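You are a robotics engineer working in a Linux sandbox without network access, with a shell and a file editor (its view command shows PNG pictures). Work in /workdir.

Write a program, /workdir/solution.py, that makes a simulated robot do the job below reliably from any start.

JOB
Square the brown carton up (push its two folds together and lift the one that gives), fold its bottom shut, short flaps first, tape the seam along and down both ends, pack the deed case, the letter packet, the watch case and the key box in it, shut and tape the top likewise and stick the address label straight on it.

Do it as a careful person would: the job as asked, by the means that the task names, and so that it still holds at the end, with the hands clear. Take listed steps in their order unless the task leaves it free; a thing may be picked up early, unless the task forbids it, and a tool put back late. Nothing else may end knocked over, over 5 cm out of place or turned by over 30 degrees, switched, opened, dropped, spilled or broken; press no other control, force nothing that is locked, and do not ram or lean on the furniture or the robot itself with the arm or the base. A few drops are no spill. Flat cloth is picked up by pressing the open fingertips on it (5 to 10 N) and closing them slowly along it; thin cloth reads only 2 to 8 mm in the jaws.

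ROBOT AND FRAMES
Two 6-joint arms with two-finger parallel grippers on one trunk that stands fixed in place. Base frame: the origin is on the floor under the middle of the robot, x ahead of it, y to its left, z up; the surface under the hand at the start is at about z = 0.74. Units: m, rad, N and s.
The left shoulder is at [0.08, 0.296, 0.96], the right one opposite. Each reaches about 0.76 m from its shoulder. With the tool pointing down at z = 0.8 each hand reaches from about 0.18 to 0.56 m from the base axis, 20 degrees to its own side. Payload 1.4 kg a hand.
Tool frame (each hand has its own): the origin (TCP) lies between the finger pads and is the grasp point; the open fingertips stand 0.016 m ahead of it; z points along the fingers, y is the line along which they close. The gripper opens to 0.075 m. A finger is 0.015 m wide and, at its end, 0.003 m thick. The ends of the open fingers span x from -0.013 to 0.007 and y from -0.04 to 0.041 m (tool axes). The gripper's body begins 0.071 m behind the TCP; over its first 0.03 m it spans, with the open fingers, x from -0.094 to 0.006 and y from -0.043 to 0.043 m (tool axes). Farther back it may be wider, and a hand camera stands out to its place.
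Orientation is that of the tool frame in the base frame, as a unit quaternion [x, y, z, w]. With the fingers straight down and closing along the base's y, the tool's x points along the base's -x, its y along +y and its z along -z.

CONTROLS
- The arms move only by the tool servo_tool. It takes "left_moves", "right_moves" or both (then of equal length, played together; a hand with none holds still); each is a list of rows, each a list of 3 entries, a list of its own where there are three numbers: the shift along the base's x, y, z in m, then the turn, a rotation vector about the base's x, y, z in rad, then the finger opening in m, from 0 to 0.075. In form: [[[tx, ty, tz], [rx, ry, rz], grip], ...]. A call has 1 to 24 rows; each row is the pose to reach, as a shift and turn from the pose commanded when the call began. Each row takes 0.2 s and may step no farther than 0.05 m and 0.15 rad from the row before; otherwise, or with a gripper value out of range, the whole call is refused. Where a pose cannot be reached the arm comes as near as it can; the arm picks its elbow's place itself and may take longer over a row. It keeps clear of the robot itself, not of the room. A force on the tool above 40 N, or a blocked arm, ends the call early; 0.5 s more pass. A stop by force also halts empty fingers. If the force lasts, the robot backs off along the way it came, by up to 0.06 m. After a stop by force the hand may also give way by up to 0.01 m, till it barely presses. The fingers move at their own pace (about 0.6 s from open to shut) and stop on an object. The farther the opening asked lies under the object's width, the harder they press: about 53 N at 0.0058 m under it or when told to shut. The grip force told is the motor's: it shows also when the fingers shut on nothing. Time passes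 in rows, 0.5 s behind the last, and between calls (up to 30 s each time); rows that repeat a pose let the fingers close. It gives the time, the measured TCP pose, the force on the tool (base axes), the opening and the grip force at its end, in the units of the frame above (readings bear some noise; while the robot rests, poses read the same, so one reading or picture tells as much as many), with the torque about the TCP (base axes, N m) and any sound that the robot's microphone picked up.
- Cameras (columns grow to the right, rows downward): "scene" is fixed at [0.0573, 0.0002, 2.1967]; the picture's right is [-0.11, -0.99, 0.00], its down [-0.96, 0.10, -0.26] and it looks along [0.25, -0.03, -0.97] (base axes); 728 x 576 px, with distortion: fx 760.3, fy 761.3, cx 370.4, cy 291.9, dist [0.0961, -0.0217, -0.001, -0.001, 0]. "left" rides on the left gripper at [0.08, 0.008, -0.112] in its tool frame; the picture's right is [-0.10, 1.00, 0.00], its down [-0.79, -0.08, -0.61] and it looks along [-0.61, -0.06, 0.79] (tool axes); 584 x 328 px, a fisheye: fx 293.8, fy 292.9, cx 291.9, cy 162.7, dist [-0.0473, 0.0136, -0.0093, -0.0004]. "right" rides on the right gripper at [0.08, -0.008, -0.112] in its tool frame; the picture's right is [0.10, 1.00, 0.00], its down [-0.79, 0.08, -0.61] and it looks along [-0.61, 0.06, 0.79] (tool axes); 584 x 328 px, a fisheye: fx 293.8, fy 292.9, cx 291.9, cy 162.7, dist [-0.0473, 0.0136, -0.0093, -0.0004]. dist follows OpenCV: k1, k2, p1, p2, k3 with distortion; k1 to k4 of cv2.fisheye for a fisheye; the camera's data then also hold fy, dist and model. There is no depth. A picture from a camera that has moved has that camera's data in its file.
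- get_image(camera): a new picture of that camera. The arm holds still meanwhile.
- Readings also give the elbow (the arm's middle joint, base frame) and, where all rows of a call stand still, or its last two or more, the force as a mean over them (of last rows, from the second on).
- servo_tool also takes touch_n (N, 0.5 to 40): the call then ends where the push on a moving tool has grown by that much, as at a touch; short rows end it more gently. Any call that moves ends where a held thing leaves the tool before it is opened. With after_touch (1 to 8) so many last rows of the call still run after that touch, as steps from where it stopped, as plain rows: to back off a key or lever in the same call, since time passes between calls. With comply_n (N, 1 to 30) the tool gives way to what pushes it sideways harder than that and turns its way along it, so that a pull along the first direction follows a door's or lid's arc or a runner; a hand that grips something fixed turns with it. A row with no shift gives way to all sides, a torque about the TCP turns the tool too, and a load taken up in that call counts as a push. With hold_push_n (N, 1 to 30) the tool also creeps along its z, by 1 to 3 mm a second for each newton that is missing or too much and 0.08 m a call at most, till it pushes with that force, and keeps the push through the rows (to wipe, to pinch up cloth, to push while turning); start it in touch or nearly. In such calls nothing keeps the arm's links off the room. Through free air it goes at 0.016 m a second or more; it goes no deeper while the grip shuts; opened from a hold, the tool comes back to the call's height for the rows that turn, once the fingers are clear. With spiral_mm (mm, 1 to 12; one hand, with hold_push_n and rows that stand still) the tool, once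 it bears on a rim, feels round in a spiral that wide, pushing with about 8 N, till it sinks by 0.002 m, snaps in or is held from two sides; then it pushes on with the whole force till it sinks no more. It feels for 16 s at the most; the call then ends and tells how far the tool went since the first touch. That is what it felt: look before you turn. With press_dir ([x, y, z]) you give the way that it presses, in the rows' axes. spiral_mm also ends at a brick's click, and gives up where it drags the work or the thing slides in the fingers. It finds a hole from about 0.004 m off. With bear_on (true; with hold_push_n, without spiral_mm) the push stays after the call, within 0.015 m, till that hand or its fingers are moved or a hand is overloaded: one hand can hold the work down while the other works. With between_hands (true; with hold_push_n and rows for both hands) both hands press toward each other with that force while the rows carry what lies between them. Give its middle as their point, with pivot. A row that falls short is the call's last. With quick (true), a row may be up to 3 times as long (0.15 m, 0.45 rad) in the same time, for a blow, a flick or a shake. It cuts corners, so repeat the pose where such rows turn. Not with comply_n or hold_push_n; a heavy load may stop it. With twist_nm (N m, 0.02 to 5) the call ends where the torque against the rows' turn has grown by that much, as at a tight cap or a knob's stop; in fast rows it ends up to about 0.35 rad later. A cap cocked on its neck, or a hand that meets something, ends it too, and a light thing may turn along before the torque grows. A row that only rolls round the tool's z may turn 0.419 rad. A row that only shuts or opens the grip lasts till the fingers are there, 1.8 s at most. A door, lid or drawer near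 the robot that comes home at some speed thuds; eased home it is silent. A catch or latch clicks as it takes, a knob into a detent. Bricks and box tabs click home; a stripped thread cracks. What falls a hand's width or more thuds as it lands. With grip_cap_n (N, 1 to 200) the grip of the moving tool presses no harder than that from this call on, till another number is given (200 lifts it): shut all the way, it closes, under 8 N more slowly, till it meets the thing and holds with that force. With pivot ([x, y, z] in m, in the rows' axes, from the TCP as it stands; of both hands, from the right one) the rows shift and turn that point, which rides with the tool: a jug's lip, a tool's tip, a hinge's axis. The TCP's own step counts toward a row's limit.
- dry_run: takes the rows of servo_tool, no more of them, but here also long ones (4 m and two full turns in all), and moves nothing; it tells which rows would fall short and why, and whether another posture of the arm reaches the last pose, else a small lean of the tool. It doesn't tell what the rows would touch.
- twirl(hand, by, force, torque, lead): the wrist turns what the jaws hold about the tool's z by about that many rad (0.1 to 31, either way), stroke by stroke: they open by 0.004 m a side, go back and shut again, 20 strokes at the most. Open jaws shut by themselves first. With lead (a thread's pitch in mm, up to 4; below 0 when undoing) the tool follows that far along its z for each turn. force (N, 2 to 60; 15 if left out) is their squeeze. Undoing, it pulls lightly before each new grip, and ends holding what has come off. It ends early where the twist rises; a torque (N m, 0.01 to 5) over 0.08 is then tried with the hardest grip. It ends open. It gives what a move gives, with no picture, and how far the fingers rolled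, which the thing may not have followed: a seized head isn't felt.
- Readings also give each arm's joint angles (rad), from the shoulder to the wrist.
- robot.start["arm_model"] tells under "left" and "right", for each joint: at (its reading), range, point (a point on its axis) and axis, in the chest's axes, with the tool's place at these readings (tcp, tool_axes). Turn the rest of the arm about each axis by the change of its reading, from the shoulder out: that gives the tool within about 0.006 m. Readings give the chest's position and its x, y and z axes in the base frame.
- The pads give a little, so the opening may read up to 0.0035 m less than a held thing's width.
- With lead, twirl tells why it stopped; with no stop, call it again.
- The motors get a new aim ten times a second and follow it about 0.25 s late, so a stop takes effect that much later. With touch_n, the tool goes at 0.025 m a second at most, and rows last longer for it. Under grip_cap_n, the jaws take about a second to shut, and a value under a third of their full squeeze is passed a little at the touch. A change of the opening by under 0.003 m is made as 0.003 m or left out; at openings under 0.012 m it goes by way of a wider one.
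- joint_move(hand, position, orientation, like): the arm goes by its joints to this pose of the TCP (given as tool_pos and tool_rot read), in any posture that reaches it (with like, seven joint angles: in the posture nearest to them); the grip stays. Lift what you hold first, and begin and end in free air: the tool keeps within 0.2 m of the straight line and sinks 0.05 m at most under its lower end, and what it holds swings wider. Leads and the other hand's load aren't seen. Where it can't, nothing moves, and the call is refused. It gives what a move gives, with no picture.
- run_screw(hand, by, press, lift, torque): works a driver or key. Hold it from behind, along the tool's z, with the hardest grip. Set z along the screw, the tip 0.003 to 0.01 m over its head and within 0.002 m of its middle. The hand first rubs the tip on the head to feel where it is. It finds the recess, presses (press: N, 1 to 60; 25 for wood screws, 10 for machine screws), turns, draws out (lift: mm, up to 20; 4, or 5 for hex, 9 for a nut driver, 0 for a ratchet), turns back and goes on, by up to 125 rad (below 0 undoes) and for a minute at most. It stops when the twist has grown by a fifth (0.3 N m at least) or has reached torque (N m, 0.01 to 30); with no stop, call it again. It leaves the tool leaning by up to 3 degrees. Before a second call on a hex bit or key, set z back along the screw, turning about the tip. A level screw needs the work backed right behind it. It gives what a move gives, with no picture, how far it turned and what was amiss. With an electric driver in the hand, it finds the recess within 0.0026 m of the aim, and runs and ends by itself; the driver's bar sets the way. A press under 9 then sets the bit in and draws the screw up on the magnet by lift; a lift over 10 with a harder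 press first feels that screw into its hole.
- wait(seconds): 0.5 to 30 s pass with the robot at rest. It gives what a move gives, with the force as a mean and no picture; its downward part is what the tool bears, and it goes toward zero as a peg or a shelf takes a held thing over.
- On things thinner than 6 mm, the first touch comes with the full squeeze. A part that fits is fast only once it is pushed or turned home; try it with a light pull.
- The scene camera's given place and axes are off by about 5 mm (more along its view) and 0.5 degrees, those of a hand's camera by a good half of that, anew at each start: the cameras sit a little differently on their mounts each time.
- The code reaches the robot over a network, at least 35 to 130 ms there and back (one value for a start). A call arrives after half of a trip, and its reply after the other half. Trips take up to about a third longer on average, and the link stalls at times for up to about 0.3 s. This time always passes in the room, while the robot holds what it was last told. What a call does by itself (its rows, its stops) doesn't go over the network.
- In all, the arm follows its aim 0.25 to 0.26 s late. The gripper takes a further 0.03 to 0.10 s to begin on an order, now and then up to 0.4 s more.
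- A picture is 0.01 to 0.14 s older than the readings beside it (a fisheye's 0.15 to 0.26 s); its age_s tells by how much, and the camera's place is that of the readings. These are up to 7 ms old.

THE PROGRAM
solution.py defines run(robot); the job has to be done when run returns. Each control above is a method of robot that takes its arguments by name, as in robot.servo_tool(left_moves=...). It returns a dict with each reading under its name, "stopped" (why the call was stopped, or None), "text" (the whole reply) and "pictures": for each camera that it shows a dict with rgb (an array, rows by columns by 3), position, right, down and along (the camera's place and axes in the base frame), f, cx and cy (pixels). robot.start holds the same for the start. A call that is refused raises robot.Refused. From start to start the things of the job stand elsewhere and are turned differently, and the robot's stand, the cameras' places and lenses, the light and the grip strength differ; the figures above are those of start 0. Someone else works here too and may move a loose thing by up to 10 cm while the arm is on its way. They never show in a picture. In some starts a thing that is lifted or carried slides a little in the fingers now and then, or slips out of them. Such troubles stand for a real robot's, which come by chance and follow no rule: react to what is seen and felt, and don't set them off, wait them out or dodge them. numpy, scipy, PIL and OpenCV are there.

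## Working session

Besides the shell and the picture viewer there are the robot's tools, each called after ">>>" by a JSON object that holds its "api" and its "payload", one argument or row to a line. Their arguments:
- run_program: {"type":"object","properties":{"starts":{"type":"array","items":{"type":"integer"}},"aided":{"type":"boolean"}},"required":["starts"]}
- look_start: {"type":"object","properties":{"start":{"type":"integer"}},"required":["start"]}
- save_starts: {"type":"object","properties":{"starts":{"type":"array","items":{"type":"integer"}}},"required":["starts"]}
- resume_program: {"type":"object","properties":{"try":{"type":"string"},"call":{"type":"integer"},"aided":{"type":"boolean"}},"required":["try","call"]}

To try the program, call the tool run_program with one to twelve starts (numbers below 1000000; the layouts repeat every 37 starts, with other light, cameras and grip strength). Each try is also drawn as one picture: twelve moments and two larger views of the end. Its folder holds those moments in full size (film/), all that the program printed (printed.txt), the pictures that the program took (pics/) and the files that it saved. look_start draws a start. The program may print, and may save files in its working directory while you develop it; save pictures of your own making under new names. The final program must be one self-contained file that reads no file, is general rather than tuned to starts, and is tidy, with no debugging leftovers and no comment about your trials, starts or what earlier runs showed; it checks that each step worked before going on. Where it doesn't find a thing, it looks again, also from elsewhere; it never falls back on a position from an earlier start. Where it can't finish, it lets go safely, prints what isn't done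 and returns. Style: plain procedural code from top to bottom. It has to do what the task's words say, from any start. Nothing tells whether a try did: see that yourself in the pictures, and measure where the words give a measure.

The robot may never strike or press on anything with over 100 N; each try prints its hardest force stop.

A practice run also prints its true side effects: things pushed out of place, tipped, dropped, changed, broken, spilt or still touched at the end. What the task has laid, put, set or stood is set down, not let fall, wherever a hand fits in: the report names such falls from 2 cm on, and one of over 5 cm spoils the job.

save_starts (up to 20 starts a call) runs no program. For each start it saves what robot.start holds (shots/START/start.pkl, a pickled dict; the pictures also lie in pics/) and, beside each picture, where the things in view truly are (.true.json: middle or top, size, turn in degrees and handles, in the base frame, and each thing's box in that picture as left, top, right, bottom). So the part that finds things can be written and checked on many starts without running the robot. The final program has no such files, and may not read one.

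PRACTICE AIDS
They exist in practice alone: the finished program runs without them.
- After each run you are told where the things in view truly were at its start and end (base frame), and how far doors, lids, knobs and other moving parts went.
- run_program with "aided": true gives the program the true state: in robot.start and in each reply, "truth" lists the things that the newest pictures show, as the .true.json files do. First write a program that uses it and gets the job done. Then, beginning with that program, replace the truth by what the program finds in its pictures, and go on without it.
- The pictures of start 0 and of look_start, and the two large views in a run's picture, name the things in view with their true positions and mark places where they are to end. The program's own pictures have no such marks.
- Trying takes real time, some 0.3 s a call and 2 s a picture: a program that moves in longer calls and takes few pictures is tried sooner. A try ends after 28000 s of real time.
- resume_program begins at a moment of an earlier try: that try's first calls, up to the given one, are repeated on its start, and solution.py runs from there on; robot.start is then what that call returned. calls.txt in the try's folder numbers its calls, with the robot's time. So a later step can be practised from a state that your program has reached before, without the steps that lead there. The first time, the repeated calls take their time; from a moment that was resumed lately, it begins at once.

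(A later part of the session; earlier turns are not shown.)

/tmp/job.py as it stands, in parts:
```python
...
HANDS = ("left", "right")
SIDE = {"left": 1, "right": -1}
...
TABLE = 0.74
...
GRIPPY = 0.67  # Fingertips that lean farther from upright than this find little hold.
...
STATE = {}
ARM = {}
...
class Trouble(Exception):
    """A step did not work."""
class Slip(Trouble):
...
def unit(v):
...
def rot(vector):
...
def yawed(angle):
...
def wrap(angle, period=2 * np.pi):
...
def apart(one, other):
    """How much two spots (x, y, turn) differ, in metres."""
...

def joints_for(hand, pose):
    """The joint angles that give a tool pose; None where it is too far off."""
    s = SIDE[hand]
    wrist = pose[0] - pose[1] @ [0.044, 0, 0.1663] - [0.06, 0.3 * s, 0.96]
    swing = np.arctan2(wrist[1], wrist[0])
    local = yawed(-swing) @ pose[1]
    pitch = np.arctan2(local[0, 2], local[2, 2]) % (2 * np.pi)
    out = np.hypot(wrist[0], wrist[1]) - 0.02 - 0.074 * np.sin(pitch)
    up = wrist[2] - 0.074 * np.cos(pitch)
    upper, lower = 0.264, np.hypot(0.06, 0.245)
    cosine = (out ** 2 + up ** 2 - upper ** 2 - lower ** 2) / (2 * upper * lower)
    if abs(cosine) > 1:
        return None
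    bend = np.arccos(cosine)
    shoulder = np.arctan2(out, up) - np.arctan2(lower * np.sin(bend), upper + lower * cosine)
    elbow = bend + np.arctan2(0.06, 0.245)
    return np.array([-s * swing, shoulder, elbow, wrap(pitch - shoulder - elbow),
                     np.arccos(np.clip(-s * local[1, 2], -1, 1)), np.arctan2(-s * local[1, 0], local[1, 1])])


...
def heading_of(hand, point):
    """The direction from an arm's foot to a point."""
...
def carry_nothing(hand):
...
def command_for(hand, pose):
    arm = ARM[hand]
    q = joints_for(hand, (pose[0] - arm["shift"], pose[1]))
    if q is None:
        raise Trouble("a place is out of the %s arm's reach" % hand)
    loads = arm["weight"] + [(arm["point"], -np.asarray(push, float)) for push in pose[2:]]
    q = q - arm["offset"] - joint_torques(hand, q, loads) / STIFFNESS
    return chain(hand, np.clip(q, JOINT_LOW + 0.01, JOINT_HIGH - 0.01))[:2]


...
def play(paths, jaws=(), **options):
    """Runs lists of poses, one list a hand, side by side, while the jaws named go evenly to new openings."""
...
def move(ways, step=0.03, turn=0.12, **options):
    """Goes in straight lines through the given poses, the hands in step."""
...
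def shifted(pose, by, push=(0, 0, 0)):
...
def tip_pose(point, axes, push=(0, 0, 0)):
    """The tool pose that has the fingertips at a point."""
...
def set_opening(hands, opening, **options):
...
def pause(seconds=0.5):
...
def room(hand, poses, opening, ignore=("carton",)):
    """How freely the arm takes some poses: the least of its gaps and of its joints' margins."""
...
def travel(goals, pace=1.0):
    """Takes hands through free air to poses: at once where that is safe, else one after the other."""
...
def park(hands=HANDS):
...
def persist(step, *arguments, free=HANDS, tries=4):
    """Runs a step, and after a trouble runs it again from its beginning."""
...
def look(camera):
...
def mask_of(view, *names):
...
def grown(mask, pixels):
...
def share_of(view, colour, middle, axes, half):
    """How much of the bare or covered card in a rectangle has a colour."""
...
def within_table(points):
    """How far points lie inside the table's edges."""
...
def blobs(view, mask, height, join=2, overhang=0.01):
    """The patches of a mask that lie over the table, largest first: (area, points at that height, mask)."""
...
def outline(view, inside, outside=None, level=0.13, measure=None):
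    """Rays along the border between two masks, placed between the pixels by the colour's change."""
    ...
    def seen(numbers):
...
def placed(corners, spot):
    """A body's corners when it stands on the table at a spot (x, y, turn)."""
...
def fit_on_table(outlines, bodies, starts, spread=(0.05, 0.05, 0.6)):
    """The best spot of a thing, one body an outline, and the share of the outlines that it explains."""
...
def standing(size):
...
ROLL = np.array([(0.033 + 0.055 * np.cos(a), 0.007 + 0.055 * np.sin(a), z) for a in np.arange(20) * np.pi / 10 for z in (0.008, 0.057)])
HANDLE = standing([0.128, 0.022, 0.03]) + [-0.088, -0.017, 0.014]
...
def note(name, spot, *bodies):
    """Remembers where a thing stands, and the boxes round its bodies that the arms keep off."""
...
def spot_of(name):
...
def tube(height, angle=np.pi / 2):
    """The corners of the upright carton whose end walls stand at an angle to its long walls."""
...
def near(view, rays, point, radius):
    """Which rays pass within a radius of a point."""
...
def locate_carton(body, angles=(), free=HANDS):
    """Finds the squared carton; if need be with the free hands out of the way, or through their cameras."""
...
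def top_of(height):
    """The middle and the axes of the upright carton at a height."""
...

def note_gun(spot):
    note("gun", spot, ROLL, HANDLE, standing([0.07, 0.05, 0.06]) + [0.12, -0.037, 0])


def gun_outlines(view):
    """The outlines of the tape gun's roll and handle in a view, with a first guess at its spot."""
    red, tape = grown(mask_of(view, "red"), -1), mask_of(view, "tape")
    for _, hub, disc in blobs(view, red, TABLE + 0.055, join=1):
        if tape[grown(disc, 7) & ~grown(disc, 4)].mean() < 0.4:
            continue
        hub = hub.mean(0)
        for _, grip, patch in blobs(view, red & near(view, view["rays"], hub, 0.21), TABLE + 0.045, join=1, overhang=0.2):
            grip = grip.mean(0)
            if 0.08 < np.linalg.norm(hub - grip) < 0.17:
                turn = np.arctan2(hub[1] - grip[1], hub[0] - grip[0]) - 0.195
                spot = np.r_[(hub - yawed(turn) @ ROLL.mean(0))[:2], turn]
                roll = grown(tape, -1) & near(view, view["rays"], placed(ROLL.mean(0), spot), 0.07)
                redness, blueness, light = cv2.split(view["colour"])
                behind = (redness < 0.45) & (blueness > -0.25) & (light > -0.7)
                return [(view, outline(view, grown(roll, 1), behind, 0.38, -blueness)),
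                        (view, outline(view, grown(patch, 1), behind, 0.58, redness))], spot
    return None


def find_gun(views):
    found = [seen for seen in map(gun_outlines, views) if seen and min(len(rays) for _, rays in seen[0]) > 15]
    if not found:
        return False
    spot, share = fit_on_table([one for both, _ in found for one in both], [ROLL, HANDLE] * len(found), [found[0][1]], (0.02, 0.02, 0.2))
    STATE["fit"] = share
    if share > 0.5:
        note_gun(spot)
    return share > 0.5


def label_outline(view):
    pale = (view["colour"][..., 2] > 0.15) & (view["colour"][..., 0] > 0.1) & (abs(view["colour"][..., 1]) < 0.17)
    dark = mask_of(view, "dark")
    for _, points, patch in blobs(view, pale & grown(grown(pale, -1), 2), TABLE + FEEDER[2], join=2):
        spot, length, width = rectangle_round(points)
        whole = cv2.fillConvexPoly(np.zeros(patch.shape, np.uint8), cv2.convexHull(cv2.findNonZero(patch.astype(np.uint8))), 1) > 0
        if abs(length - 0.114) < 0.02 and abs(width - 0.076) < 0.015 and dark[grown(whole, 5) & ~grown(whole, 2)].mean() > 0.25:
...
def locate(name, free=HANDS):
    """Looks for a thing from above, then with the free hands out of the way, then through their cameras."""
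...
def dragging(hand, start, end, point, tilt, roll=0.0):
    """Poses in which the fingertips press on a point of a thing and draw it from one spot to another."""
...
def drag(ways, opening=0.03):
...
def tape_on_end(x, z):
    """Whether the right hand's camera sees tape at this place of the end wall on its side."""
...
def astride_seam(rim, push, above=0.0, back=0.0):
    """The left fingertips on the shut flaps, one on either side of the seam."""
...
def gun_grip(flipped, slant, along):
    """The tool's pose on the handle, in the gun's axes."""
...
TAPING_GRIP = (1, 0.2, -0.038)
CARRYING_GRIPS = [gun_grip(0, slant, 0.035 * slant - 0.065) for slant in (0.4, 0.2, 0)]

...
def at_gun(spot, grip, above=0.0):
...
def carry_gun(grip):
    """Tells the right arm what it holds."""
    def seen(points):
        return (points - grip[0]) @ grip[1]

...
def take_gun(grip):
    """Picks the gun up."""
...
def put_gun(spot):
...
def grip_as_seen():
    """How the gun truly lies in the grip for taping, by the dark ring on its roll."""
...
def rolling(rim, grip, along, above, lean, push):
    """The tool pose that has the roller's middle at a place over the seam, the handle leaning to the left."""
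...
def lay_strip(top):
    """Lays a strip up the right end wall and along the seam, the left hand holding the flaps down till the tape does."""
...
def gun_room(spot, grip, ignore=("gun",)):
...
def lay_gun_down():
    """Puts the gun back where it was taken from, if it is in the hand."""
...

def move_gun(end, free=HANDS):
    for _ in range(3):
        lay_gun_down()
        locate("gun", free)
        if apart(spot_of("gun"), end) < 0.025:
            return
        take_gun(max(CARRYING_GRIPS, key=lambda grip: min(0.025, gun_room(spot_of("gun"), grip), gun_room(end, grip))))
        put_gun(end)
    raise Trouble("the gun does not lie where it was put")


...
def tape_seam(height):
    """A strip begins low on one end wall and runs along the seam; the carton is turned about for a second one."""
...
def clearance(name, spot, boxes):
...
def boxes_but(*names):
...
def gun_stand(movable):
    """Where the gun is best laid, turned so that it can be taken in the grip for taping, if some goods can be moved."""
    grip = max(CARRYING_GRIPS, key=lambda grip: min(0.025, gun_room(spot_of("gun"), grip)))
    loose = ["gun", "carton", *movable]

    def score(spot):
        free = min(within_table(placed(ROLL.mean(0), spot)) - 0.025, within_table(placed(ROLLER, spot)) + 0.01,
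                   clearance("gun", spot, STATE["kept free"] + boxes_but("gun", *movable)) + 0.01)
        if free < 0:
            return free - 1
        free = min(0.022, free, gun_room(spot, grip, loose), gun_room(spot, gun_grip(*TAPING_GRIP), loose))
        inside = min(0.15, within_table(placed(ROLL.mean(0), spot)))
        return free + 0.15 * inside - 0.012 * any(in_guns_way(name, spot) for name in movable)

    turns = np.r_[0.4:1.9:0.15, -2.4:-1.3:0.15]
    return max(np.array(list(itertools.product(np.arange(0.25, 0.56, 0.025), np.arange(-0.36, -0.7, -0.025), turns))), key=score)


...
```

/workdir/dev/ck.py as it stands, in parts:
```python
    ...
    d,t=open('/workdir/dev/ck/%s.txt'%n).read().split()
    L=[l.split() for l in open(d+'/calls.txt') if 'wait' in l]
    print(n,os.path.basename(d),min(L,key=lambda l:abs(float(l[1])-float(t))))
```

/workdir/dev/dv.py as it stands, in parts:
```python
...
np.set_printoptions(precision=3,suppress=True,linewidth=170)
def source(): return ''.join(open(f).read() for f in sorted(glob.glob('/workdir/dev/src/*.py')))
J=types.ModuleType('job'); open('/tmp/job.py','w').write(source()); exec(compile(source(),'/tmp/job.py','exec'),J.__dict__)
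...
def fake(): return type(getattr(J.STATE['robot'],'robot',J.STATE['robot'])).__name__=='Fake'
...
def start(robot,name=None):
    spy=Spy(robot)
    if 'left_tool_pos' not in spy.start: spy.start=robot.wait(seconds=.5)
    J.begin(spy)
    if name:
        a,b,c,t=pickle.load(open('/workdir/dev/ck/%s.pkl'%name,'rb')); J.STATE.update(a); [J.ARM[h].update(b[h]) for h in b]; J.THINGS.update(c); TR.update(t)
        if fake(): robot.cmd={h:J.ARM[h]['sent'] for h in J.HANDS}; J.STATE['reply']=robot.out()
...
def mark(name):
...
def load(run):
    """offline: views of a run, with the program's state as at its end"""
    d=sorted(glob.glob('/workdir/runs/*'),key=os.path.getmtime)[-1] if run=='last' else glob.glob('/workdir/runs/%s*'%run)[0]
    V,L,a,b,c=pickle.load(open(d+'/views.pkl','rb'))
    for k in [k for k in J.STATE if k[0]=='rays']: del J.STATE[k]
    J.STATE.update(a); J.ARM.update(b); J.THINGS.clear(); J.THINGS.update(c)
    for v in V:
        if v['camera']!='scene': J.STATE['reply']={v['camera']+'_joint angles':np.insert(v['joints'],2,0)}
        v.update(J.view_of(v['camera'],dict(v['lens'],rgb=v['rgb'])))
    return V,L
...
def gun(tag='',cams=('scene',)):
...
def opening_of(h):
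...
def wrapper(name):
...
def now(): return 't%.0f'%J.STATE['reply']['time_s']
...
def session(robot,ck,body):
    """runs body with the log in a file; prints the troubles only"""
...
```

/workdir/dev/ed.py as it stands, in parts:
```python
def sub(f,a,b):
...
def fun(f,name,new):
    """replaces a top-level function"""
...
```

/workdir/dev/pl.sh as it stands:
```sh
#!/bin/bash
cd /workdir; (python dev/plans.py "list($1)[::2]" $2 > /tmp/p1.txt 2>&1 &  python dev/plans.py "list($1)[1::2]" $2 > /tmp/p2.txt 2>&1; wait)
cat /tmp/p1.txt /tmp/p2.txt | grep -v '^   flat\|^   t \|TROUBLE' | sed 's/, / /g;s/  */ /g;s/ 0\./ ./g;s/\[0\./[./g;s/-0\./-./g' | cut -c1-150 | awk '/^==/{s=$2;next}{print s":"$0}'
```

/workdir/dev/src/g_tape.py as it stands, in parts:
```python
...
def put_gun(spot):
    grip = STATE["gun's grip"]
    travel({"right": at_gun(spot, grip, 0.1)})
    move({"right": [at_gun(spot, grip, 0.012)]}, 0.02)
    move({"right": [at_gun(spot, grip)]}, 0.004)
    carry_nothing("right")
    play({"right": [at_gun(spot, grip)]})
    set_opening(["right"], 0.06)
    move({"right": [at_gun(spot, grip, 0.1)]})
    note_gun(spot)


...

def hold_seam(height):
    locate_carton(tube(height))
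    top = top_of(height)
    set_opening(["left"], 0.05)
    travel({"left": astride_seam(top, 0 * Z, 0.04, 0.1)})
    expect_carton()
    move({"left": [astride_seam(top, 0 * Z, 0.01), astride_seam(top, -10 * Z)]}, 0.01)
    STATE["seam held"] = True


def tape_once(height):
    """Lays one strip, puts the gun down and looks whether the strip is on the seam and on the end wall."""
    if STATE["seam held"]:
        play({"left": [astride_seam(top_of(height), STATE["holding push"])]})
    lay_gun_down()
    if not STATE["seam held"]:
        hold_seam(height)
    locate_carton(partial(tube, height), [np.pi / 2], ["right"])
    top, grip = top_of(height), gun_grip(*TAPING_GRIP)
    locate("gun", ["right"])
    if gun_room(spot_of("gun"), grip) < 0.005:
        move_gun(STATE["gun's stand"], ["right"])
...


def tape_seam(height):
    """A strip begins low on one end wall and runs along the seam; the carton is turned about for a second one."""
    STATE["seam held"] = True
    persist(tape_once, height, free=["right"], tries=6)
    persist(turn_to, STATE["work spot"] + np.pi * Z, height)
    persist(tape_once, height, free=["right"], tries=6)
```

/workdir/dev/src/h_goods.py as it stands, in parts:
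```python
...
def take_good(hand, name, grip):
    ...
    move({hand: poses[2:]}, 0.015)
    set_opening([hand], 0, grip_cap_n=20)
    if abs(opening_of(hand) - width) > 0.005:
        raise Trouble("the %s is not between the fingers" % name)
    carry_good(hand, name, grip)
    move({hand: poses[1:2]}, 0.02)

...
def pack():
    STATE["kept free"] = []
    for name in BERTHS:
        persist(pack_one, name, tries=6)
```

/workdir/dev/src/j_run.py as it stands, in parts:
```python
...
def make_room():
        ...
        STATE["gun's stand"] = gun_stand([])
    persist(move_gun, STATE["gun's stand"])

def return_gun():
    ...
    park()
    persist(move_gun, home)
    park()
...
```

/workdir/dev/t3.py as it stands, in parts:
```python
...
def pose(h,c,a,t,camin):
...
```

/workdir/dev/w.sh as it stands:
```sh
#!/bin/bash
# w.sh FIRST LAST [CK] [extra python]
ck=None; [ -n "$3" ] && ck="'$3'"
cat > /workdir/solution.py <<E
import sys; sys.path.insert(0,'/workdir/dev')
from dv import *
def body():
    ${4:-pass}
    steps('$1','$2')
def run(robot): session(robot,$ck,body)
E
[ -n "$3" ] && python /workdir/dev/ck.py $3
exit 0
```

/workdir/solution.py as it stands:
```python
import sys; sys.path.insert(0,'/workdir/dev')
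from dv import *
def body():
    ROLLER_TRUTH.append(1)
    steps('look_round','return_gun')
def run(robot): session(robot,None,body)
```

```bash
cd /workdir; cat > /tmp/e.py <<'E'
import sys; sys.path.insert(0,'/workdir/dev')
from ed import *
sub('a','''def joints_for(hand, pose):
    """The joint angles that give a tool pose; None where it is too far off."""''','''def joints_for(hand, pose, leeway=0.0):
    """The joint angles that give a tool pose; None where it is too far off."""''')
sub('a','''    if abs(cosine) > 1:
        return None
    bend = np.arccos(cosine)''','''    if abs(cosine) > 1 + leeway:
        return None
    bend = np.arccos(np.clip(cosine, -1, 1))''')
sub('a','''(pose[0] - arm["shift"], pose[1]))''','''(pose[0] - arm["shift"], pose[1]), 0.15)''')
E
python /tmp/e.py; cat >> dev/dv.py <<'E'
@wrapper('route')
def _(old,h,goal,*a):
    r=old(h,goal,*a); b=J.ARM[h]['held balls']
    if r and len(b) and fake():
        c=np.array([p[0]+p[1]@b[:,:3].mean(0) for p in [J.ARM[h]['aim']]+r]); rr=np.hypot(c[:,0]-.06,c[:,1]-.3*J.SIDE[h]); w=J.within_table(c); e=[0,-1]
        print('  way',J.ARM[h]['good'][0][:3] if J.ARM[h]['good'] else 'gun',len(r),'len %.2f up %.2f r %.2f %.2f in %.2f %.2f'%(np.linalg.norm(np.diff(c,axis=0),axis=1).sum(),c[:,2].max()-c[e,2].max(),rr.max(),rr[e].max(),w.min(),w[e].min()))
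    return r
E
cat > dev/ways.py <<'E'
import numpy as np
L=[l.split() for f in('/tmp/p1.txt','/tmp/p2.txt') for l in open(f) if l.startswith('  way')]
for g in (True,False):
    A=np.array([[float(l[i]) for i in(2,4,6,8,9,11,12)] for l in L if (l[1]=='gun')==g]); print('gun' if g else 'goods',len(A),'rows len up rmax rends in inends'); print(np.percentile(A,[0,10,50,90,100],axis=0).round(2))
E
dev/pl.sh 'range(0,37,3)' | grep 'TROUB\|!!\|WARN' | head; python dev/ways.py; grep -h '^   flat' /tmp/p[12].txt | cut -c1-120
```

```text
33: WARN {('l' 'feeder'): (-.002 7 8)} ake_room:1955 put_aside:1764 put_on_table:1671 put_good:1662
gun 130 rows len up rmax rends in inends
[[ 6.    0.16  0.    0.35  0.35  0.05  0.05]
 [ 8.    0.22  0.    0.4   0.4   0.06  0.06]
 [21.    0.38  0.    0.46  0.44  0.1   0.1 ]
 [24.    0.69  0.04  0.53  0.51  0.15  0.15]
 [26.    0.8   0.12  0.56  0.56  0.18  0.18]]
goods 73 rows len up rmax rends in inends
[[ 2.00e+00  2.00e-02  0.00e+00  2.40e-01  2.40e-01 -2.00e-02 -2.00e-02]
 [ 4.20e+00  7.00e-02  0.00e+00  3.50e-01  3.50e-01  5.00e-02  5.00e-02]
 [ 1.90e+01  1.50e-01  0.00e+00  4.30e-01  4.30e-01  9.00e-02  1.00e-01]
 [ 3.38e+01  3.20e-01  2.00e-02  5.80e-01  5.20e-01  1.70e-01  1.70e-01]
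 [ 4.10e+01  1.17e+00  1.90e-01  6.80e-01  6.70e-01  2.50e-01  2.50e-01]]
   flat [0.42 0.1  0.  ] work [0.405 0.    0.   ] gun [ 0.55 -0.46 -1.65] 0.023
   flat [0.45 0.   0.  ] work [0.405 0.    0.   ] gun [ 0.375 -0.485  0.7  ] 0.033
   flat [ 0.425 -0.08   0.   ] work [0.405 0.    0.   ] gun [ 0.3   -0.635  0.4  ] 0.045
   flat [0.45  0.086 0.   ] work [0.43 0.   0.  ] gun [ 0.425 -0.485 -1.65 ] 0.022
   flat [0.45 0.1  0.  ] work [0.405 0.    0.   ] gun [ 0.425 -0.435  0.85 ] 0.029
   flat [0.45  0.023 0.   ] work [0.405 0.    0.   ] gun [ 0.4   -0.485  0.7  ] 0.028
   flat [0.431 0.1   0.   ] work [0.405 0.    0.   ] gun [ 0.3   -0.485  0.85 ] 0.063
   flat [ 0.45 -0.02  0.  ] work [0.405 0.    0.   ] gun [ 0.4  -0.51  0.7 ] 0.034
   flat [ 0.448 -0.022  0.   ] work [0.405 0.    0.   ] gun [ 0.425 -0.535  0.7  ] 0.035
   flat [0.45 0.1  0.  ] work [0.429 0.    0.   ] gun [ 0.5   -0.535  0.7  ] 0.019
   flat [0.45 0.08 0.  ] work [0.405 0.    0.   ] gun [ 0.525 -0.46   0.85 ] 0.009
   flat [0.45 0.1  0.  ] work [0.426 0.    0.   ] gun [ 0.525 -0.46   0.85 ] 0.023
   flat [ 0.45 -0.09  0.  ] work [0.405 0.    0.   ] gun [ 0.4   -0.635  0.4  ] 0.023
```

```bash
cd /workdir; cat dev/ck.py; cat > dev/endck.py <<'E'
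"""endck.py RUN_startS : checkpoint 'end' from the state at a run's end"""
import sys,pickle
d='/workdir/runs/'+sys.argv[1]; V,L,a,b,c=pickle.load(open(d+'/views.pkl','rb')); t={x['name']:x for v in V for x in v['truth'] or []}
n=sys.argv[1].replace('start','')+'_end'; pickle.dump((a,b,c,t),open('/workdir/dev/ck/%s.pkl'%n,'wb')); print(n,open(d+'/calls.txt').read().split('\n')[-2][:60])
E
cat > /tmp/e.py <<'E'
import sys; sys.path.insert(0,'/workdir/dev')
from ed import *
sub('g','''CARRYING_GRIPS = [gun_grip(0, slant, 0.035 * slant - 0.065) for slant in (0.4, 0.2, 0)]''',
'''CARRYING_GRIPS = [gun_grip(flipped, slant, 0.035 * slant - 0.065)
                  for flipped, slant in ((0, 0.4), (0, 0.2), (0, 0), (0, 0.6), (1, 0.2), (1, -0.1), (1, -0.4))]''')
fun('g','move_gun','''def carrying_choice(*spots):
    """The room that the best grip for carrying the gun leaves at some spots, and that grip."""
    return max(((min(0.02, *(gun_room(spot, grip) for spot in spots)), grip) for grip in CARRYING_GRIPS), key=lambda choice: choice[0])


def draw_gun():
    """Draws the gun by its hub toward where it can be gripped."""
    start, hub = spot_of("gun"), as_it_lies(ROLL.mean(0)) * [1, 1, 0] + 0.058 * Z
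    way = ([max(0.42, STATE["table edges"][0, 0] + 0.12), -0.4, 0] - placed(hub, start)) * [1, 1, 0]
    end = start + unit(way) * min(0.12, np.linalg.norm(way))
    ways = [dragging("right", start, end, hub, tilt) for tilt in (0.2, 0.45, GRIPPY)]
    for way in [way for way in ways if room("right", way, 0.03, ["gun"]) > 0.003][:1]:
        return drag({"right": way})
    raise Trouble("the gun lies out of reach")


def righting(spot, flipped, slant):
    """Poses in which the upturned gun stands on its nose and then swivels in the fingers down to a spot."""
    return [(placed(rot(up * Y) @ [-0.274, 0, 0.029] + [0.154, -0.017, 0], spot),
             yawed(spot[2]) @ gun_grip(1 - flipped, np.interp(up, [0, 1.35], [0.6, 1.8 - slant]), 0)[1])
            for up in np.linspace(1.35, 0, 7)]


def right_gun():
    """Takes the upturned gun by the end of its handle and turns it over its nose. Tells whether there was a way."""
    grips = [grip for grip in ((1, 0.4), (0, 0.7), (0, 0.4), (1, 0), (0, 0), (1, -0.4))
             if gun_room(spot_of("gun"), gun_grip(*grip, -0.12)) > 0.005]
    spots = np.array(list(itertools.product((0.45, 0.5, 0.55, 0.4), (-0.4, -0.35, -0.45, -0.3, -0.5), np.arange(-1.6, 1.3, 0.4))))
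    for grip, end in itertools.product(grips, spots):
        poses = righting(end, *grip)
        if (within_table(placed(ROLL, end)).min() > 0.03 and clearance("gun", end, boxes_but("gun")) > 0.025
                and room("right", poses, 0.06, ["gun"]) > 0.01 and carrying_choice(end)[0] > 0.015):
            take_gun(gun_grip(*grip, -0.12))
            travel({"right": shifted(poses[0], 0.03 * Z)}, 0.7)
            move({"right": poses[:1]}, 0.01)
            carry_nothing("right")
            move({"right": poses[1:]}, 0.012, grip_cap_n=15)
            set_opening(["right"], 0.06, grip_cap_n=200)
            move({"right": [shifted(poses[-1], 0.1 * Z)]})
            note_gun(end)
            return True
    return False


def move_gun(end, free=HANDS):
    """Brings the gun to a spot, by as many moves as it takes from the way that it lies."""
    for _ in range(7):
        lay_gun_down()
        locate("gun", free)
        if STATE["gun upturned"]:
            if not right_gun():
                draw_gun()
            continue
        if apart(spot_of("gun") * [1, 1, 0] + wrap(spot_of("gun")[2] - end[2]) * Z, end * [1, 1, 0]) < 0.025:
            return
        for goal in (end, STATE["gun's stand"]):
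            freedom, grip = carrying_choice(spot_of("gun"), goal)
            if freedom > -0.003:
                take_gun(grip)
                put_gun(goal)
                break
        else:
            draw_gun()
    raise Trouble("the gun does not lie where it was put")''')
sub('d','''def note_gun(spot):
    note("gun", spot, ROLL, HANDLE, standing([0.07, 0.05, 0.06]) + [0.12, -0.037, 0])''','''def as_it_lies(points):
    """Points of the gun, turned over about its handle if it was last seen upturned."""
    return points * [1, -1, -1] + [0, -0.034, 0.058] if STATE.get("gun upturned") else points


def note_gun(spot):
    note("gun", spot, *map(as_it_lies, (ROLL, HANDLE, standing([0.07, 0.05, 0.058]) + [0.12, -0.037, 0])))''')
sub('g','''        return (points - grip[0]) @ grip[1]''','''        return (as_it_lies(points) - grip[0]) @ grip[1]''')
sub('g','if STATE["gun upturned"]:','if STATE.get("gun upturned"):')
sub('j','''    grip = max(CARRYING_GRIPS, key=lambda grip: min(0.025, gun_room(spot_of("gun"), grip)))
''','''    _, grip = carrying_choice(spot_of("gun"))
''')
E
python /tmp/e.py; python dev/endck.py 130_start66; cat > solution.py <<'E'
import sys; sys.path.insert(0,'/workdir/dev')
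from dv import *
def body():
    J.locate('gun',[R]); J.draw_gun(); J.park([R]); J.locate('gun',[R]); gun('drawn'); mark('drawn66')
    @wrapper('play')
    def _(old,*a,**k):
        r=old(*a,**k); print(now(),J.STATE['reply']['right_force'],J.opening_of(R)); gun('',('scene',R)); return r
    print(J.right_gun()); J.park([R]); mark('upturned66')
def run(robot): session(robot,'130_66_end',body)
E
```

```text
import sys,glob,os
for n in sys.argv[1:] or [os.path.basename(f)[:-4] for f in sorted(glob.glob('/workdir/dev/ck/*.txt'),key=os.path.getmtime)[-12:]]:
    d,t=open('/workdir/dev/ck/%s.txt'%n).read().split()
    L=[l.split() for l in open(d+'/calls.txt') if 'wait' in l]
    print(n,os.path.basename(d),min(L,key=lambda l:abs(float(l[1])-float(t))))
130_66_end 284 447.3 s get_image
```

>>> {"api": "resume_program", "payload": {
  "try": "130_start66",
  "call": 284,
  "aided": true
}}

```text
start 66: the program ran to its end; ended at 462 s after 13 calls; force stops 0; side effects: cp carton back bottom is still touched; cp carton front bottom is still touched; picture: runs/131_start66/film.png
truly, at the start (base frame, m): brown carton middle [0.449, 0.051, 0.742], turned -99.0 degrees; deed case middle [0.414, -0.56, 0.758], turned -30.0 degrees; brown carton inside top [0.405, 0.057, 0.823], turned -99.0 degrees; letter packet middle [0.244, 0.286, 0.752], turned -177.0 degrees; watch case middle [0.307, 0.44, 0.756], turned -130.0 degrees; key box middle [0.439, 0.398, 0.753], turned 62.0 degrees; address label middle [0.49, 0.28, 0.815], turned -90.0 degrees; red tape gun middle [0.404, -0.348, 0.769], turned 5.0 degrees; brown carton right wall middle [0.419, -0.147, 0.745], turned to 2.0 degrees (shut 90.0, open 0.0); brown carton right top flap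 middle [0.506, -0.16, 0.745], turned to -0.0 degrees (shut 90.0, open 0.0); brown carton right bottom flap middle [0.333, -0.134, 0.745], turned to -0.0 degrees (shut 90.0, open 0.0); brown carton back wall middle [0.425, -0.107, 0.751], turned to 178.0 degrees (shut 90.0, open 0.0); brown carton back top flap middle [0.515, -0.121, 0.751], turned to 0.0 degrees (shut 90.0, open 0.0); brown carton back bottom flap middle [0.335, -0.094, 0.751], turned to 0.0 degrees (shut 90.0, open 0.0); label feeder middle [0.516, 0.28, 0.777], turned -90.0 degrees
truly, at the end (base frame, m): brown carton middle [0.493, 0.0, 0.871], turned 91.0 degrees; deed case middle [0.448, -0.644, 0.758], turned -6.0 degrees; brown carton inside top [0.411, -0.001, 0.916], turned 91.0 degrees; letter packet middle [0.244, 0.286, 0.752], turned -177.0 degrees; watch case middle [0.307, 0.44, 0.756], turned -130.0 degrees; key box middle [0.439, 0.398, 0.753], turned 62.0 degrees; address label middle [0.49, 0.28, 0.815], turned -90.0 degrees; brown carton right bottom flap middle [0.409, 0.083, 0.912], turned to 98.9 degrees (shut 90.0, open 0.0); brown carton back bottom flap middle [0.37, 0.004, 0.922], turned to 90.3 degrees (shut 90.0, open 0.0); brown carton front bottom flap middle [0.452, 0.0, 0.922], turned to 90.3 degrees (shut 90.0, open 0.0); brown carton back wall middle [0.329, 0.003, 0.871], turned to 91.8 degrees (shut 90.0, open 0.0); brown carton left bottom flap middle [0.413, -0.079, 0.918], turned to 90.0 degrees (shut 90.0, open 0.0); brown carton back top flap middle [0.33, 0.003, 0.78], turned to 0.9 degrees (shut 90.0, open 0.0); brown carton left wall middle [0.412, -0.12, 0.871], turned to 88.2 degrees (shut 90.0, open 0.0); brown carton left top flap middle [0.412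, -0.121, 0.784], turned to -0.9 degrees (shut 90.0, open 0.0); label feeder middle [0.516, 0.28, 0.777], turned -90.0 degrees
truly, parts that move: brown carton right wall turns from 90 (shut) to 0 (open) degrees: 2 at the start, 2 to 92.7 on the way, 88.2 at the end; brown carton right top flap turns from 90 (shut) to 0 (open) degrees: -0 at the start, -0 to 0.1 on the way, 0.1 at the end; brown carton right bottom flap turns from 90 (shut) to 0 (open) degrees: -0 at the start, -0 to 172 on the way, 98.9 at the end; brown carton back wall turns from 90 (shut) to 0 (open) degrees: 178 at the start, 87.3 to 178 on the way, 91.8 at the end; brown carton back top flap turns from 90 (shut) to 0 (open) degrees: 0 at the start, 0 to 1.5 on the way, 0.9 at the end; brown carton back bottom flap turns from 90 (shut) to 0 (open) degrees: 0 at the start, -2.8 to 90.3 on the way, 90.3 at the end; brown carton left bottom flap turns from 90 (shut) to 0 (open) degrees: 0 at the start, 0 to 95.9 on the way, 90 at the end; brown carton left wall turns from 90 (shut) to 0 (open) degrees: 2 at the start, 2 to 92.7 on the way, 88.2 at the end
# END t462
```

```bash
cd /workdir; cat runs/131_start66/log.txt | sed "s/'name': 'red tape gun', //; s/'size': [^]]*], //" | cut -c1-170; python dev/vs.py 131
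```

```text
  find gun scene [ 0.49  -0.466  2.062] 0.86 err None
  find gun scene [ 0.487 -0.465  2.061] 0.87 err None
False
t461 [0.4, -0.3, 0.6] 0.03
# END t462
0s:447 1s:458 2s:458 3s:460 4r:460
```

```bash
cd /workdir; cat > /tmp/e.py <<'E'
import sys; sys.path.insert(0,'/workdir/dev')
from ed import *
fun('g','draw_gun','''def swing_gun():
    """Pushes the gun's handle round toward the arm, where it can be gripped."""
    start = spot_of("gun")
    off = wrap(start[2] - heading_of("right", start))

    def at(turn, gap, above):
        point = placed(0.045 * X + yawed(turn) @ [-lever, np.sign(by) * gap - 0.017, above], start)
        return tip_pose(point, yawed(heading_of("right", point)) @ rot(-tilt * Y) @ DOWN)

    for by, lever, tilt in itertools.product(np.sign(off) * np.array([-0.9, -0.5, 0.5]), (0.16, 0.125), (0.2, 0.5, 0.8)):
        way = [at(0, 0.05, 0.08), at(0, 0.05, 0.022)] + [at(turn, 0.02, 0.022) for turn in np.linspace(0, by, 5)] + [at(by, 0.035, 0.08)]
        if min(room("right", way[:2], 0, ()), room("right", way, 0, ["gun"])) > 0:
            return drag({"right": way}, 0)
    raise Trouble("the gun lies out of reach")''')
E
python /tmp/e.py; sed -i 's/draw_gun/swing_gun/' dev/src/g_tape.py solution.py
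```

```text
(no output)
```

>>> {"api": "resume_program", "payload": {
  "try": "130_start66",
  "call": 284,
  "aided": true
}}

```text
start 66: the program ran to its end; ended at 497 s after 48 calls; force stops 0; side effects: cp carton back bottom is still touched; cp carton front bottom is still touched; picture: runs/132_start66/film.png
truly, at the start (base frame, m): brown carton middle [0.449, 0.051, 0.742], turned -99.0 degrees; deed case middle [0.414, -0.56, 0.758], turned -30.0 degrees; brown carton inside top [0.405, 0.057, 0.823], turned -99.0 degrees; letter packet middle [0.244, 0.286, 0.752], turned -177.0 degrees; watch case middle [0.307, 0.44, 0.756], turned -130.0 degrees; key box middle [0.439, 0.398, 0.753], turned 62.0 degrees; address label middle [0.49, 0.28, 0.815], turned -90.0 degrees; red tape gun middle [0.404, -0.348, 0.769], turned 5.0 degrees; brown carton right wall middle [0.419, -0.147, 0.745], turned to 2.0 degrees (shut 90.0, open 0.0); brown carton right top flap middle [0.506, -0.16, 0.745], turned to -0.0 degrees (shut 90.0, open 0.0); brown carton right bottom flap middle [0.333, -0.134, 0.745], turned to -0.0 degrees (shut 90.0, open 0.0); brown carton back wall middle [0.425, -0.107, 0.751], turned to 178.0 degrees (shut 90.0, open 0.0); brown carton back top flap middle [0.515, -0.121, 0.751], turned to 0.0 degrees (shut 90.0, open 0.0); brown carton back bottom flap middle [0.335, -0.094, 0.751], turned to 0.0 degrees (shut 90.0, open 0.0); label feeder middle [0.516, 0.28, 0.777], turned -90.0 degrees
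truly, at the end (base frame, m): brown carton middle [0.493, 0.0, 0.871], turned 91.0 degrees; deed case middle [0.443, -0.651, 0.758], turned -7.0 degrees; brown carton inside top [0.411, -0.001, 0.916], turned 91.0 degrees; letter packet middle [0.244, 0.286, 0.752], turned -177.0 degrees; key box middle [0.439, 0.398, 0.753], turned 62.0 degrees; brown carton right bottom flap middle [0.409, 0.083, 0.912], turned to 98.9 degrees (shut 90.0, open 0.0); brown carton right wall middle [0.409, 0.123, 0.871], turned to 88.3 degrees (shut 90.0, open 0.0); brown carton back bottom flap middle [0.37, 0.003, 0.922], turned to 90.3 degrees (shut 90.0, open 0.0); brown carton front bottom flap middle [0.452, 0.0, 0.922], turned to 90.3 degrees (shut 90.0, open 0.0); brown carton back wall middle [0.329, 0.003, 0.871], turned to 91.7 degrees (shut 90.0, open 0.0); brown carton right top flap middle [0.41, 0.123, 0.784], turned to 0.1 degrees (shut 90.0, open 0.0); brown carton left bottom flap middle [0.413, -0.08, 0.918], turned to 90.0 degrees (shut 90.0, open 0.0); brown carton back top flap middle [0.33, 0.003, 0.78], turned to 0.9 degrees (shut 90.0, open 0.0); brown carton front top flap middle [0.493, 0.0, 0.78], turned to 0.1 degrees (shut 90.0, open 0.0); brown carton left wall middle [0.412, -0.12, 0.871], turned to 88.3 degrees (shut 90.0, open 0.0); brown carton left top flap middle [0.412, -0.121, 0.784], turned to -0.9 degrees (shut 90.0, open 0.0)
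truly, parts that move: brown carton right wall turns from 90 (shut) to 0 (open) degrees: 2 at the start, 2 to 88.3 on the way, 88.3 at the end; brown carton right top flap turns from 90 (shut) to 0 (open) degrees: -0 at the start, -0 to 0.1 on the way, 0.1 at the end; brown carton right bottom flap turns from 90 (shut) to 0 (open) degrees: -0 at the start, -0 to 98.9 on the way, 98.9 at the end; brown carton back wall turns from 90 (shut) to 0 (open) degrees: 178 at the start, 91.7 to 178 on the way, 91.7 at the end; brown carton back top flap turns from 90 (shut) to 0 (open) degrees: 0 at the start, 0 to 0.9 on the way, 0.9 at the end; brown carton back bottom flap turns from 90 (shut) to 0 (open) degrees: 0 at the start, 0 to 90.3 on the way, 90.3 at the end; brown carton front bottom flap turns from 90 (shut) to 0 (open) degrees: 90.3 at the start, 90.3 to 90.3 on the way, 90.3 at the end; brown carton left bottom flap turns from 90 (shut) to 0 (open) degrees: 90 at the start, 90 to 90 on the way, 90 at the end
# END t497
```

```bash
cd /workdir; cat runs/132_start66/log.txt | sed "s/'name': 'red tape gun', //; s/'size': [^]]*], //" | cut -c1-170; python dev/vs.py 132
```

```text
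  find gun scene [ 0.49  -0.466  2.062] 0.87 err None
   WARN {('r', 'gun'): (-0.017, 10, 30)} run:9 body:4 swing_gun:1555 drag:1112
  find gun scene [ 0.442 -0.474  1.173] 0.84 err None
t465 [0.2, -0.2, 1.1] 0.06
t467 [-0.5, 1.5, -0.4] 0.06
 scene {'centre': [0.448, -0.476, 0.769], 'yaw': 65.0, 'tilt': 0, 'foot_top_z': [0.74, 0.798], 'handles': [[0.424, -0.568, 0.769]]}
 right {'centre': [0.448, -0.476, 0.769], 'yaw': 65.0, 'tilt': 0, 'foot_top_z': [0.74, 0.798], 'handles': [[0.424, -0.568, 0.769]]}
  find gun right [ 0.439 -0.478  1.137] 0.97 err (array([-9., -2.]), 0)
t471 [-1.4, 0.8, 0.7] 0.06
 scene {'centre': [0.448, -0.476, 0.769], 'yaw': 65.0, 'tilt': 0, 'foot_top_z': [0.74, 0.798], 'handles': [[0.424, -0.568, 0.769]]}
 right {'centre': [0.448, -0.476, 0.769], 'yaw': 65.0, 'tilt': 0, 'foot_top_z': [0.74, 0.798], 'handles': [[0.424, -0.568, 0.769]]}
t472 [0.8, -1.5, 2.8] 0.0217
 scene {'centre': [0.448, -0.476, 0.769], 'yaw': 66.0, 'tilt': 0, 'foot_top_z': [0.74, 0.798], 'handles': [[0.425, -0.568, 0.769]]}
 right {'centre': [0.448, -0.476, 0.769], 'yaw': 66.0, 'tilt': 0, 'foot_top_z': [0.74, 0.798], 'handles': [[0.425, -0.568, 0.769]]}
t474 [-1.0, 0.7, -4.3] 0.0217
 scene {'centre': [0.448, -0.476, 0.867], 'yaw': 65.0, 'tilt': 0, 'foot_top_z': [0.838, 0.896], 'handles': [[0.424, -0.568, 0.867]]}
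 right {'centre': [0.448, -0.476, 0.867], 'yaw': 65.0, 'tilt': 0, 'foot_top_z': [0.838, 0.896], 'handles': [[0.424, -0.568, 0.867]]}
t480 [0.3, -0.1, -4.1] 0.0217
 scene {'centre': [0.566, -0.551, 0.945], 'yaw': -45.0, 'tilt': 122, 'foot_top_z': [0.8, 1.09], 'handles': [[0.543, -0.503, 1.024]]}
 right {'centre': [0.566, -0.551, 0.945], 'yaw': -45.0, 'tilt': 122, 'foot_top_z': [0.8, 1.09], 'handles': [[0.543, -0.503, 1.024]]}
t482 [1.2, -0.3, -3.7] 0.0217
 scene {'centre': [0.566, -0.551, 0.913], 'yaw': -45.0, 'tilt': 122, 'foot_top_z': [0.767, 1.059], 'handles': [[0.544, -0.504, 0.992]]}
 right {'centre': [0.566, -0.551, 0.913], 'yaw': -46.0, 'tilt': 122, 'foot_top_z': [0.767, 1.059], 'handles': [[0.544, -0.504, 0.992]]}
t490 [-0.8, 0.8, 1.7] 0.022
 scene {'centre': [0.443, -0.421, 0.768], 'yaw': -46.0, 'tilt': 177, 'foot_top_z': [0.731, 0.805], 'handles': [[0.391, -0.342, 0.764]]}
 right {'centre': [0.443, -0.421, 0.768], 'yaw': -46.0, 'tilt': 177, 'foot_top_z': [0.731, 0.805], 'handles': [[0.391, -0.342, 0.764]]}
t492 [-0.7, 0.1, -0.1] 0.06
 scene {'centre': [0.445, -0.419, 0.767], 'yaw': -46.0, 'tilt': 175, 'foot_top_z': [0.726, 0.809], 'handles': [[0.393, -0.34, 0.761]]}
 right {'centre': [0.444, -0.42, 0.767], 'yaw': -46.0, 'tilt': 176, 'foot_top_z': [0.728, 0.807], 'handles': [[0.391, -0.341, 0.761]]}
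t494 [0.1, -0.4, -0.9] 0.06
 scene {'centre': [0.444, -0.419, 0.767], 'yaw': -46.0, 'tilt': 176, 'foot_top_z': [0.728, 0.807], 'handles': [[0.391, -0.34, 0.761]]}
 right {'centre': [0.445, -0.418, 0.767], 'yaw': -46.0, 'tilt': 175, 'foot_top_z': [0.726, 0.808], 'handles': [[0.393, -0.34, 0.761]]}
True
t496 [-0.8, 0.6, -0.4] 0.06
# END t497
0s:447 1s:462 2s:462 3s:464 4r:464 5s:467 6r:467 7r:468 8s:470 9r:470 10s:472 11r:472 12s:473 13r:473 14s:480 15r:480 16s:481 17r:481 18s:490 19r:490 20s:491 21r:491 22s:493 23r:493 24s:495 25r:495
```

```bash
cd /workdir; python dev/vs.py 132 24,23 2 1.2 500,300,728,500
```

```text
(no output)
```

View /workdir/v/a.png

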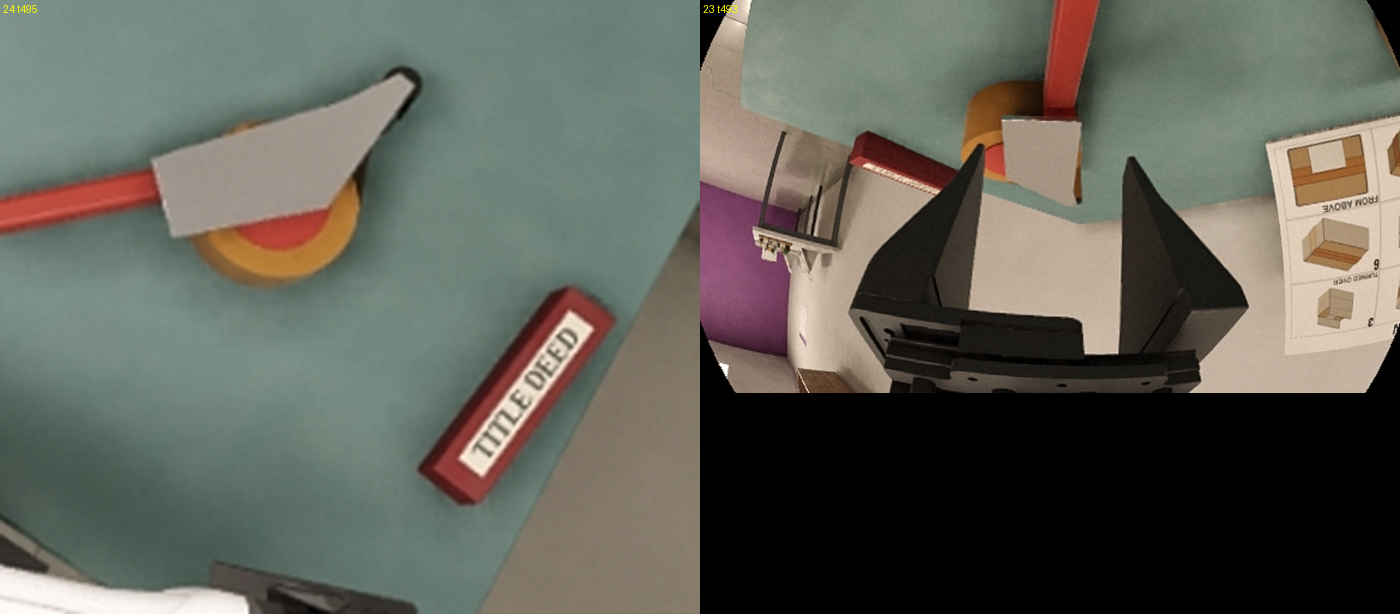

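```bash
cd /workdir; cat > /tmp/e.py <<'E'
import sys; sys.path.insert(0,'/workdir/dev')
from ed import *
fun('d','as_it_lies','''def as_it_lies(points, upturned=None):
    """Points of the gun, turned over about its handle if it is upturned or was last seen so."""
    upturned = STATE.get("gun upturned") if upturned is None else upturned
    return points * [1, -1, -1] + [0, -0.034, 0.058] - 0.08 * (0.04 - points[..., :1]) * Z if upturned else points''')
fun('d','gun_outlines','''def gun_outlines(view):
    """The outlines of the tape gun's roll and handle in a view, with the middles of its hub and its handle."""
    red, tape = grown(mask_of(view, "red"), -1), mask_of(view, "tape")
    for _, hub, disc in blobs(view, red, TABLE + 0.055, join=1):
        if tape[grown(disc, 7) & ~grown(disc, 4)].mean() < 0.25:
            continue
        hub = hub.mean(0)
        for _, grip, patch in blobs(view, red & near(view, view["rays"], hub, 0.21), TABLE + 0.045, join=1, overhang=0.2):
            if 0.08 < np.linalg.norm(hub - grip.mean(0)) < 0.17:
                roll = grown(tape, -1) & near(view, view["rays"], hub - 0.022 * Z, 0.07)
                redness, blueness, light = cv2.split(view["colour"])
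                behind = (redness < 0.45) & (blueness > -0.25) & (light > -0.7)
                return [(view, outline(view, grown(roll, 1), behind, 0.38, -blueness)),
                        (view, outline(view, grown(patch, 1), behind, 0.58, redness))], hub, grip.mean(0)
    return None''')
fun('d','find_gun','''def find_gun(views):
    found = [seen for seen in map(gun_outlines, views) if seen and min(len(rays) for _, rays in seen[0]) > 15]
    if not found:
        return False
    outlines, (_, hub, grip), fits = [one for seen in found for one in seen[0]], found[0], []
    for upturned, skew in ((False, -0.195), (True, 0.33)):
        bodies = [as_it_lies(body, upturned) for body in (ROLL, HANDLE)]
        turn = np.arctan2(hub[1] - grip[1], hub[0] - grip[0]) + skew
        start = np.r_[(hub - yawed(turn) @ (bodies[0].mean(0) - 0.02 * upturned * Y))[:2], turn]
        spot, share = fit_on_table(outlines, bodies * len(found), [start], (0.02, 0.02, 0.2))
        fits.append((share - 0.05 * (upturned != STATE.get("gun upturned", False)), upturned, spot))
    share, upturned, spot = max(fits)
    STATE["fit"] = share; STATE["fits"] = [round(f[0], 2) for f in fits]
    if share > 0.5:
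        STATE["gun upturned"] = upturned
        note_gun(spot)
    return share > 0.5''')
sub('g','''            note_gun(end)
''','''            STATE["gun upturned"] = False
            note_gun(end)
''')
E
python /tmp/e.py; cat > /tmp/a.py <<'E'
import sys; sys.path.insert(0,'/workdir/dev')
from dv import *
import dv
for run in ['132','130_start66','130_start62','130_start91','129','130_start76']:
  V,_=load(run); out=[]
  for i,v in enumerate(V):
    t=[t for t in v['truth'] if 'gun' in t['name']]
    if run!='132' and (i%3 and v['camera']=='scene' or v['camera']=='left' or v['arm'][R]['weight'] or v['t']<70): continue
    J.STATE['gun upturned']=False; J.STATE['fits']=None
    r=J.find_gun([v]); f=J.STATE['fits']
    if f: out.append('%d%s %d/%d'%(i,v['camera'][0],f[0]*100,f[1]*100+5)+(' %s'%J.spot_of('gun') if r and J.STATE['gun upturned'] else ''))
  print(run,', '.join(out))
E
python /tmp/a.py
```

```text
132 0s 87/56, 1s 84/46, 2s 84/45, 3s 85/47, 4r 57/36, 6r 99/29, 7r 97/33, 8s 71/67, 10s 68/67, 12s 86/58, 18s 69/64, 20s 64/62, 24s 43/82 [ 0.469 -0.399 -0.799], 25r 62/70 [ 0.455 -0.401 -0.739]
130_start66 18s 77/49, 21r 60/25, 24s 68/58, 30s 75/52, 33r 70/59, 39s 72/50, 42s 71/55, 45s 72/51, 48s 71/53, 50r 72/52, 51s 69/54, 54s 47/49, 57s 86/55, 60s 88/56, 63s 87/56, 66s 86/55
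130_start62 18s 95/62, 21r 63/45, 24s 85/40, 27s 62/51, 36r 71/64, 39s 90/61, 42s 90/61, 45s 90/61, 48s 90/61, 51s 90/61, 54s 90/61
130_start91 38r 79/35, 39s 81/18, 44r 91/30, 45r 57/35, 48s 84/52, 54s 79/49, 57r 81/39, 60s 81/59, 63s 79/42, 66s 78/45, 69s 80/43, 72s 81/45, 74r 77/33, 81s 84/45, 84s 83/45, 87s 81/43, 96s 82/45, 99s 86/48, 102s 86/50, 105s 85/45, 108s 85/47, 111s 85/46, 117s 85/47, 120r 85/52, 123s 78/57, 126s 82/42, 129s 83/46, 132s 81/39, 135s 84/42, 137r 84/47, 144s 83/45, 150s 82/45, 153s 87/50, 155r 69/30, 158r 94/29
129 0s 67/43, 3r 66/52, 5r 71/42, 12s 80/66, 15s 70/52, 18s 77/53, 21s 76/51, 22r 69/47, 27s 70/45, 33s 70/45, 36s 81/61, 39s 84/64, 40r 64/46
130_start76 18s 71/41, 21s 71/41
```

```bash
cd /workdir; cat > /tmp/e.py <<'E'
import sys; sys.path.insert(0,'/workdir/dev')
from ed import *
sub('d','; STATE["fits"] = [round(f[0], 2) for f in fits]','')
fun('g','tape_once','''def strip_lies(height):
    """Whether tape shows along the seam and on the right end wall."""
    park(["left"])
    locate_carton(tube(height))
    return tape_on_end(0, height - 0.025) and share_of(look("scene"), "tape", *top_of(height), (0.008, 0.09)) > 0.6


def tape_once(height):
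    """Lays one strip, unless it is seen to lie already, and puts the gun down."""
    if STATE["seam held"]:
        play({"left": [astride_seam(top_of(height), STATE["holding push"])]})
    lay_gun_down()
    if not STATE["seam held"]:
        if STATE["strip begun"] and strip_lies(height):
            return
        hold_seam(height)
    locate_carton(partial(tube, height), [np.pi / 2], ["right"])
    top, grip = top_of(height), gun_grip(*TAPING_GRIP)
    locate("gun", ["right"])
    if STATE["gun upturned"] or gun_room(spot_of("gun"), grip) < 0.005:
        move_gun(STATE["gun's stand"], ["right"])
    take_gun(grip)
    travel({"right": rolling(top, grip, -0.185, -0.025, 0, 0 * Y)}, 0.8)
    carry_gun(grip_as_seen())
    STATE["strip begun"] = True
    lay_strip(top)
    lay_gun_down()
    if not strip_lies(height):
        raise Trouble("the tape does not lie as it should")''')
fun('g','tape_seam','''def tape_seam(height):
    """A strip begins low on one end wall and runs along the seam; the carton is turned about for a second one."""
    STATE.update({"seam held": True, "strip begun": False})
    persist(tape_once, height, free=["right"], tries=6)
    persist(clear_gun)
    persist(turn_to, STATE["work spot"] + np.pi * Z, height)
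    STATE["strip begun"] = False
    persist(tape_once, height, free=["right"], tries=6)
    persist(clear_gun)''')
sub('g','''def hold_seam(height):''','''def clear_gun():
    """Takes the gun to its stand if it has been lost from the hand."""
    if "gun" not in THINGS or clearance("gun", spot_of("gun"), STATE["kept free"]) < -0.025:
        move_gun(STATE["gun's stand"])


def hold_seam(height):''')
sub('g','''    travel({"right": at_gun(spot, grip, 0.1)})''','''    travel({"right": at_gun(spot, grip, 0.1)}, 0.8)''')
sub('h','''    set_opening([hand], 0, grip_cap_n=20)
''','''    set_opening([hand], 0, grip_cap_n=20)
    if opening_of(hand) > width + 0.003:
        pause(1.5)
''')
sub('h','''    STATE["kept free"] = []
    for name in BERTHS:
        persist(pack_one, name, tries=6)''','''    STATE["kept free"], work_area = [], STATE["kept free"][-1:]
    for name in BERTHS:
        persist(pack_one, name, tries=7)
    STATE["kept free"] = work_area''')
sub('j','''    persist(move_gun, STATE["gun's stand"])''','''    persist(move_gun, STATE["gun's stand"], tries=6)''')
sub('j','''    persist(move_gun, home)''','''    persist(move_gun, home, tries=6)''')
E
python /tmp/e.py; dev/w.sh turn_over turn_over upturned66 "J.STATE['strip begun']=False; J.persist(J.tape_once,J.ONE_END_SHUT,free=[R]); J.clear_gun()"
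```

```text
upturned66 132_start66 ['332', '497.2', 's', 'wait']
```

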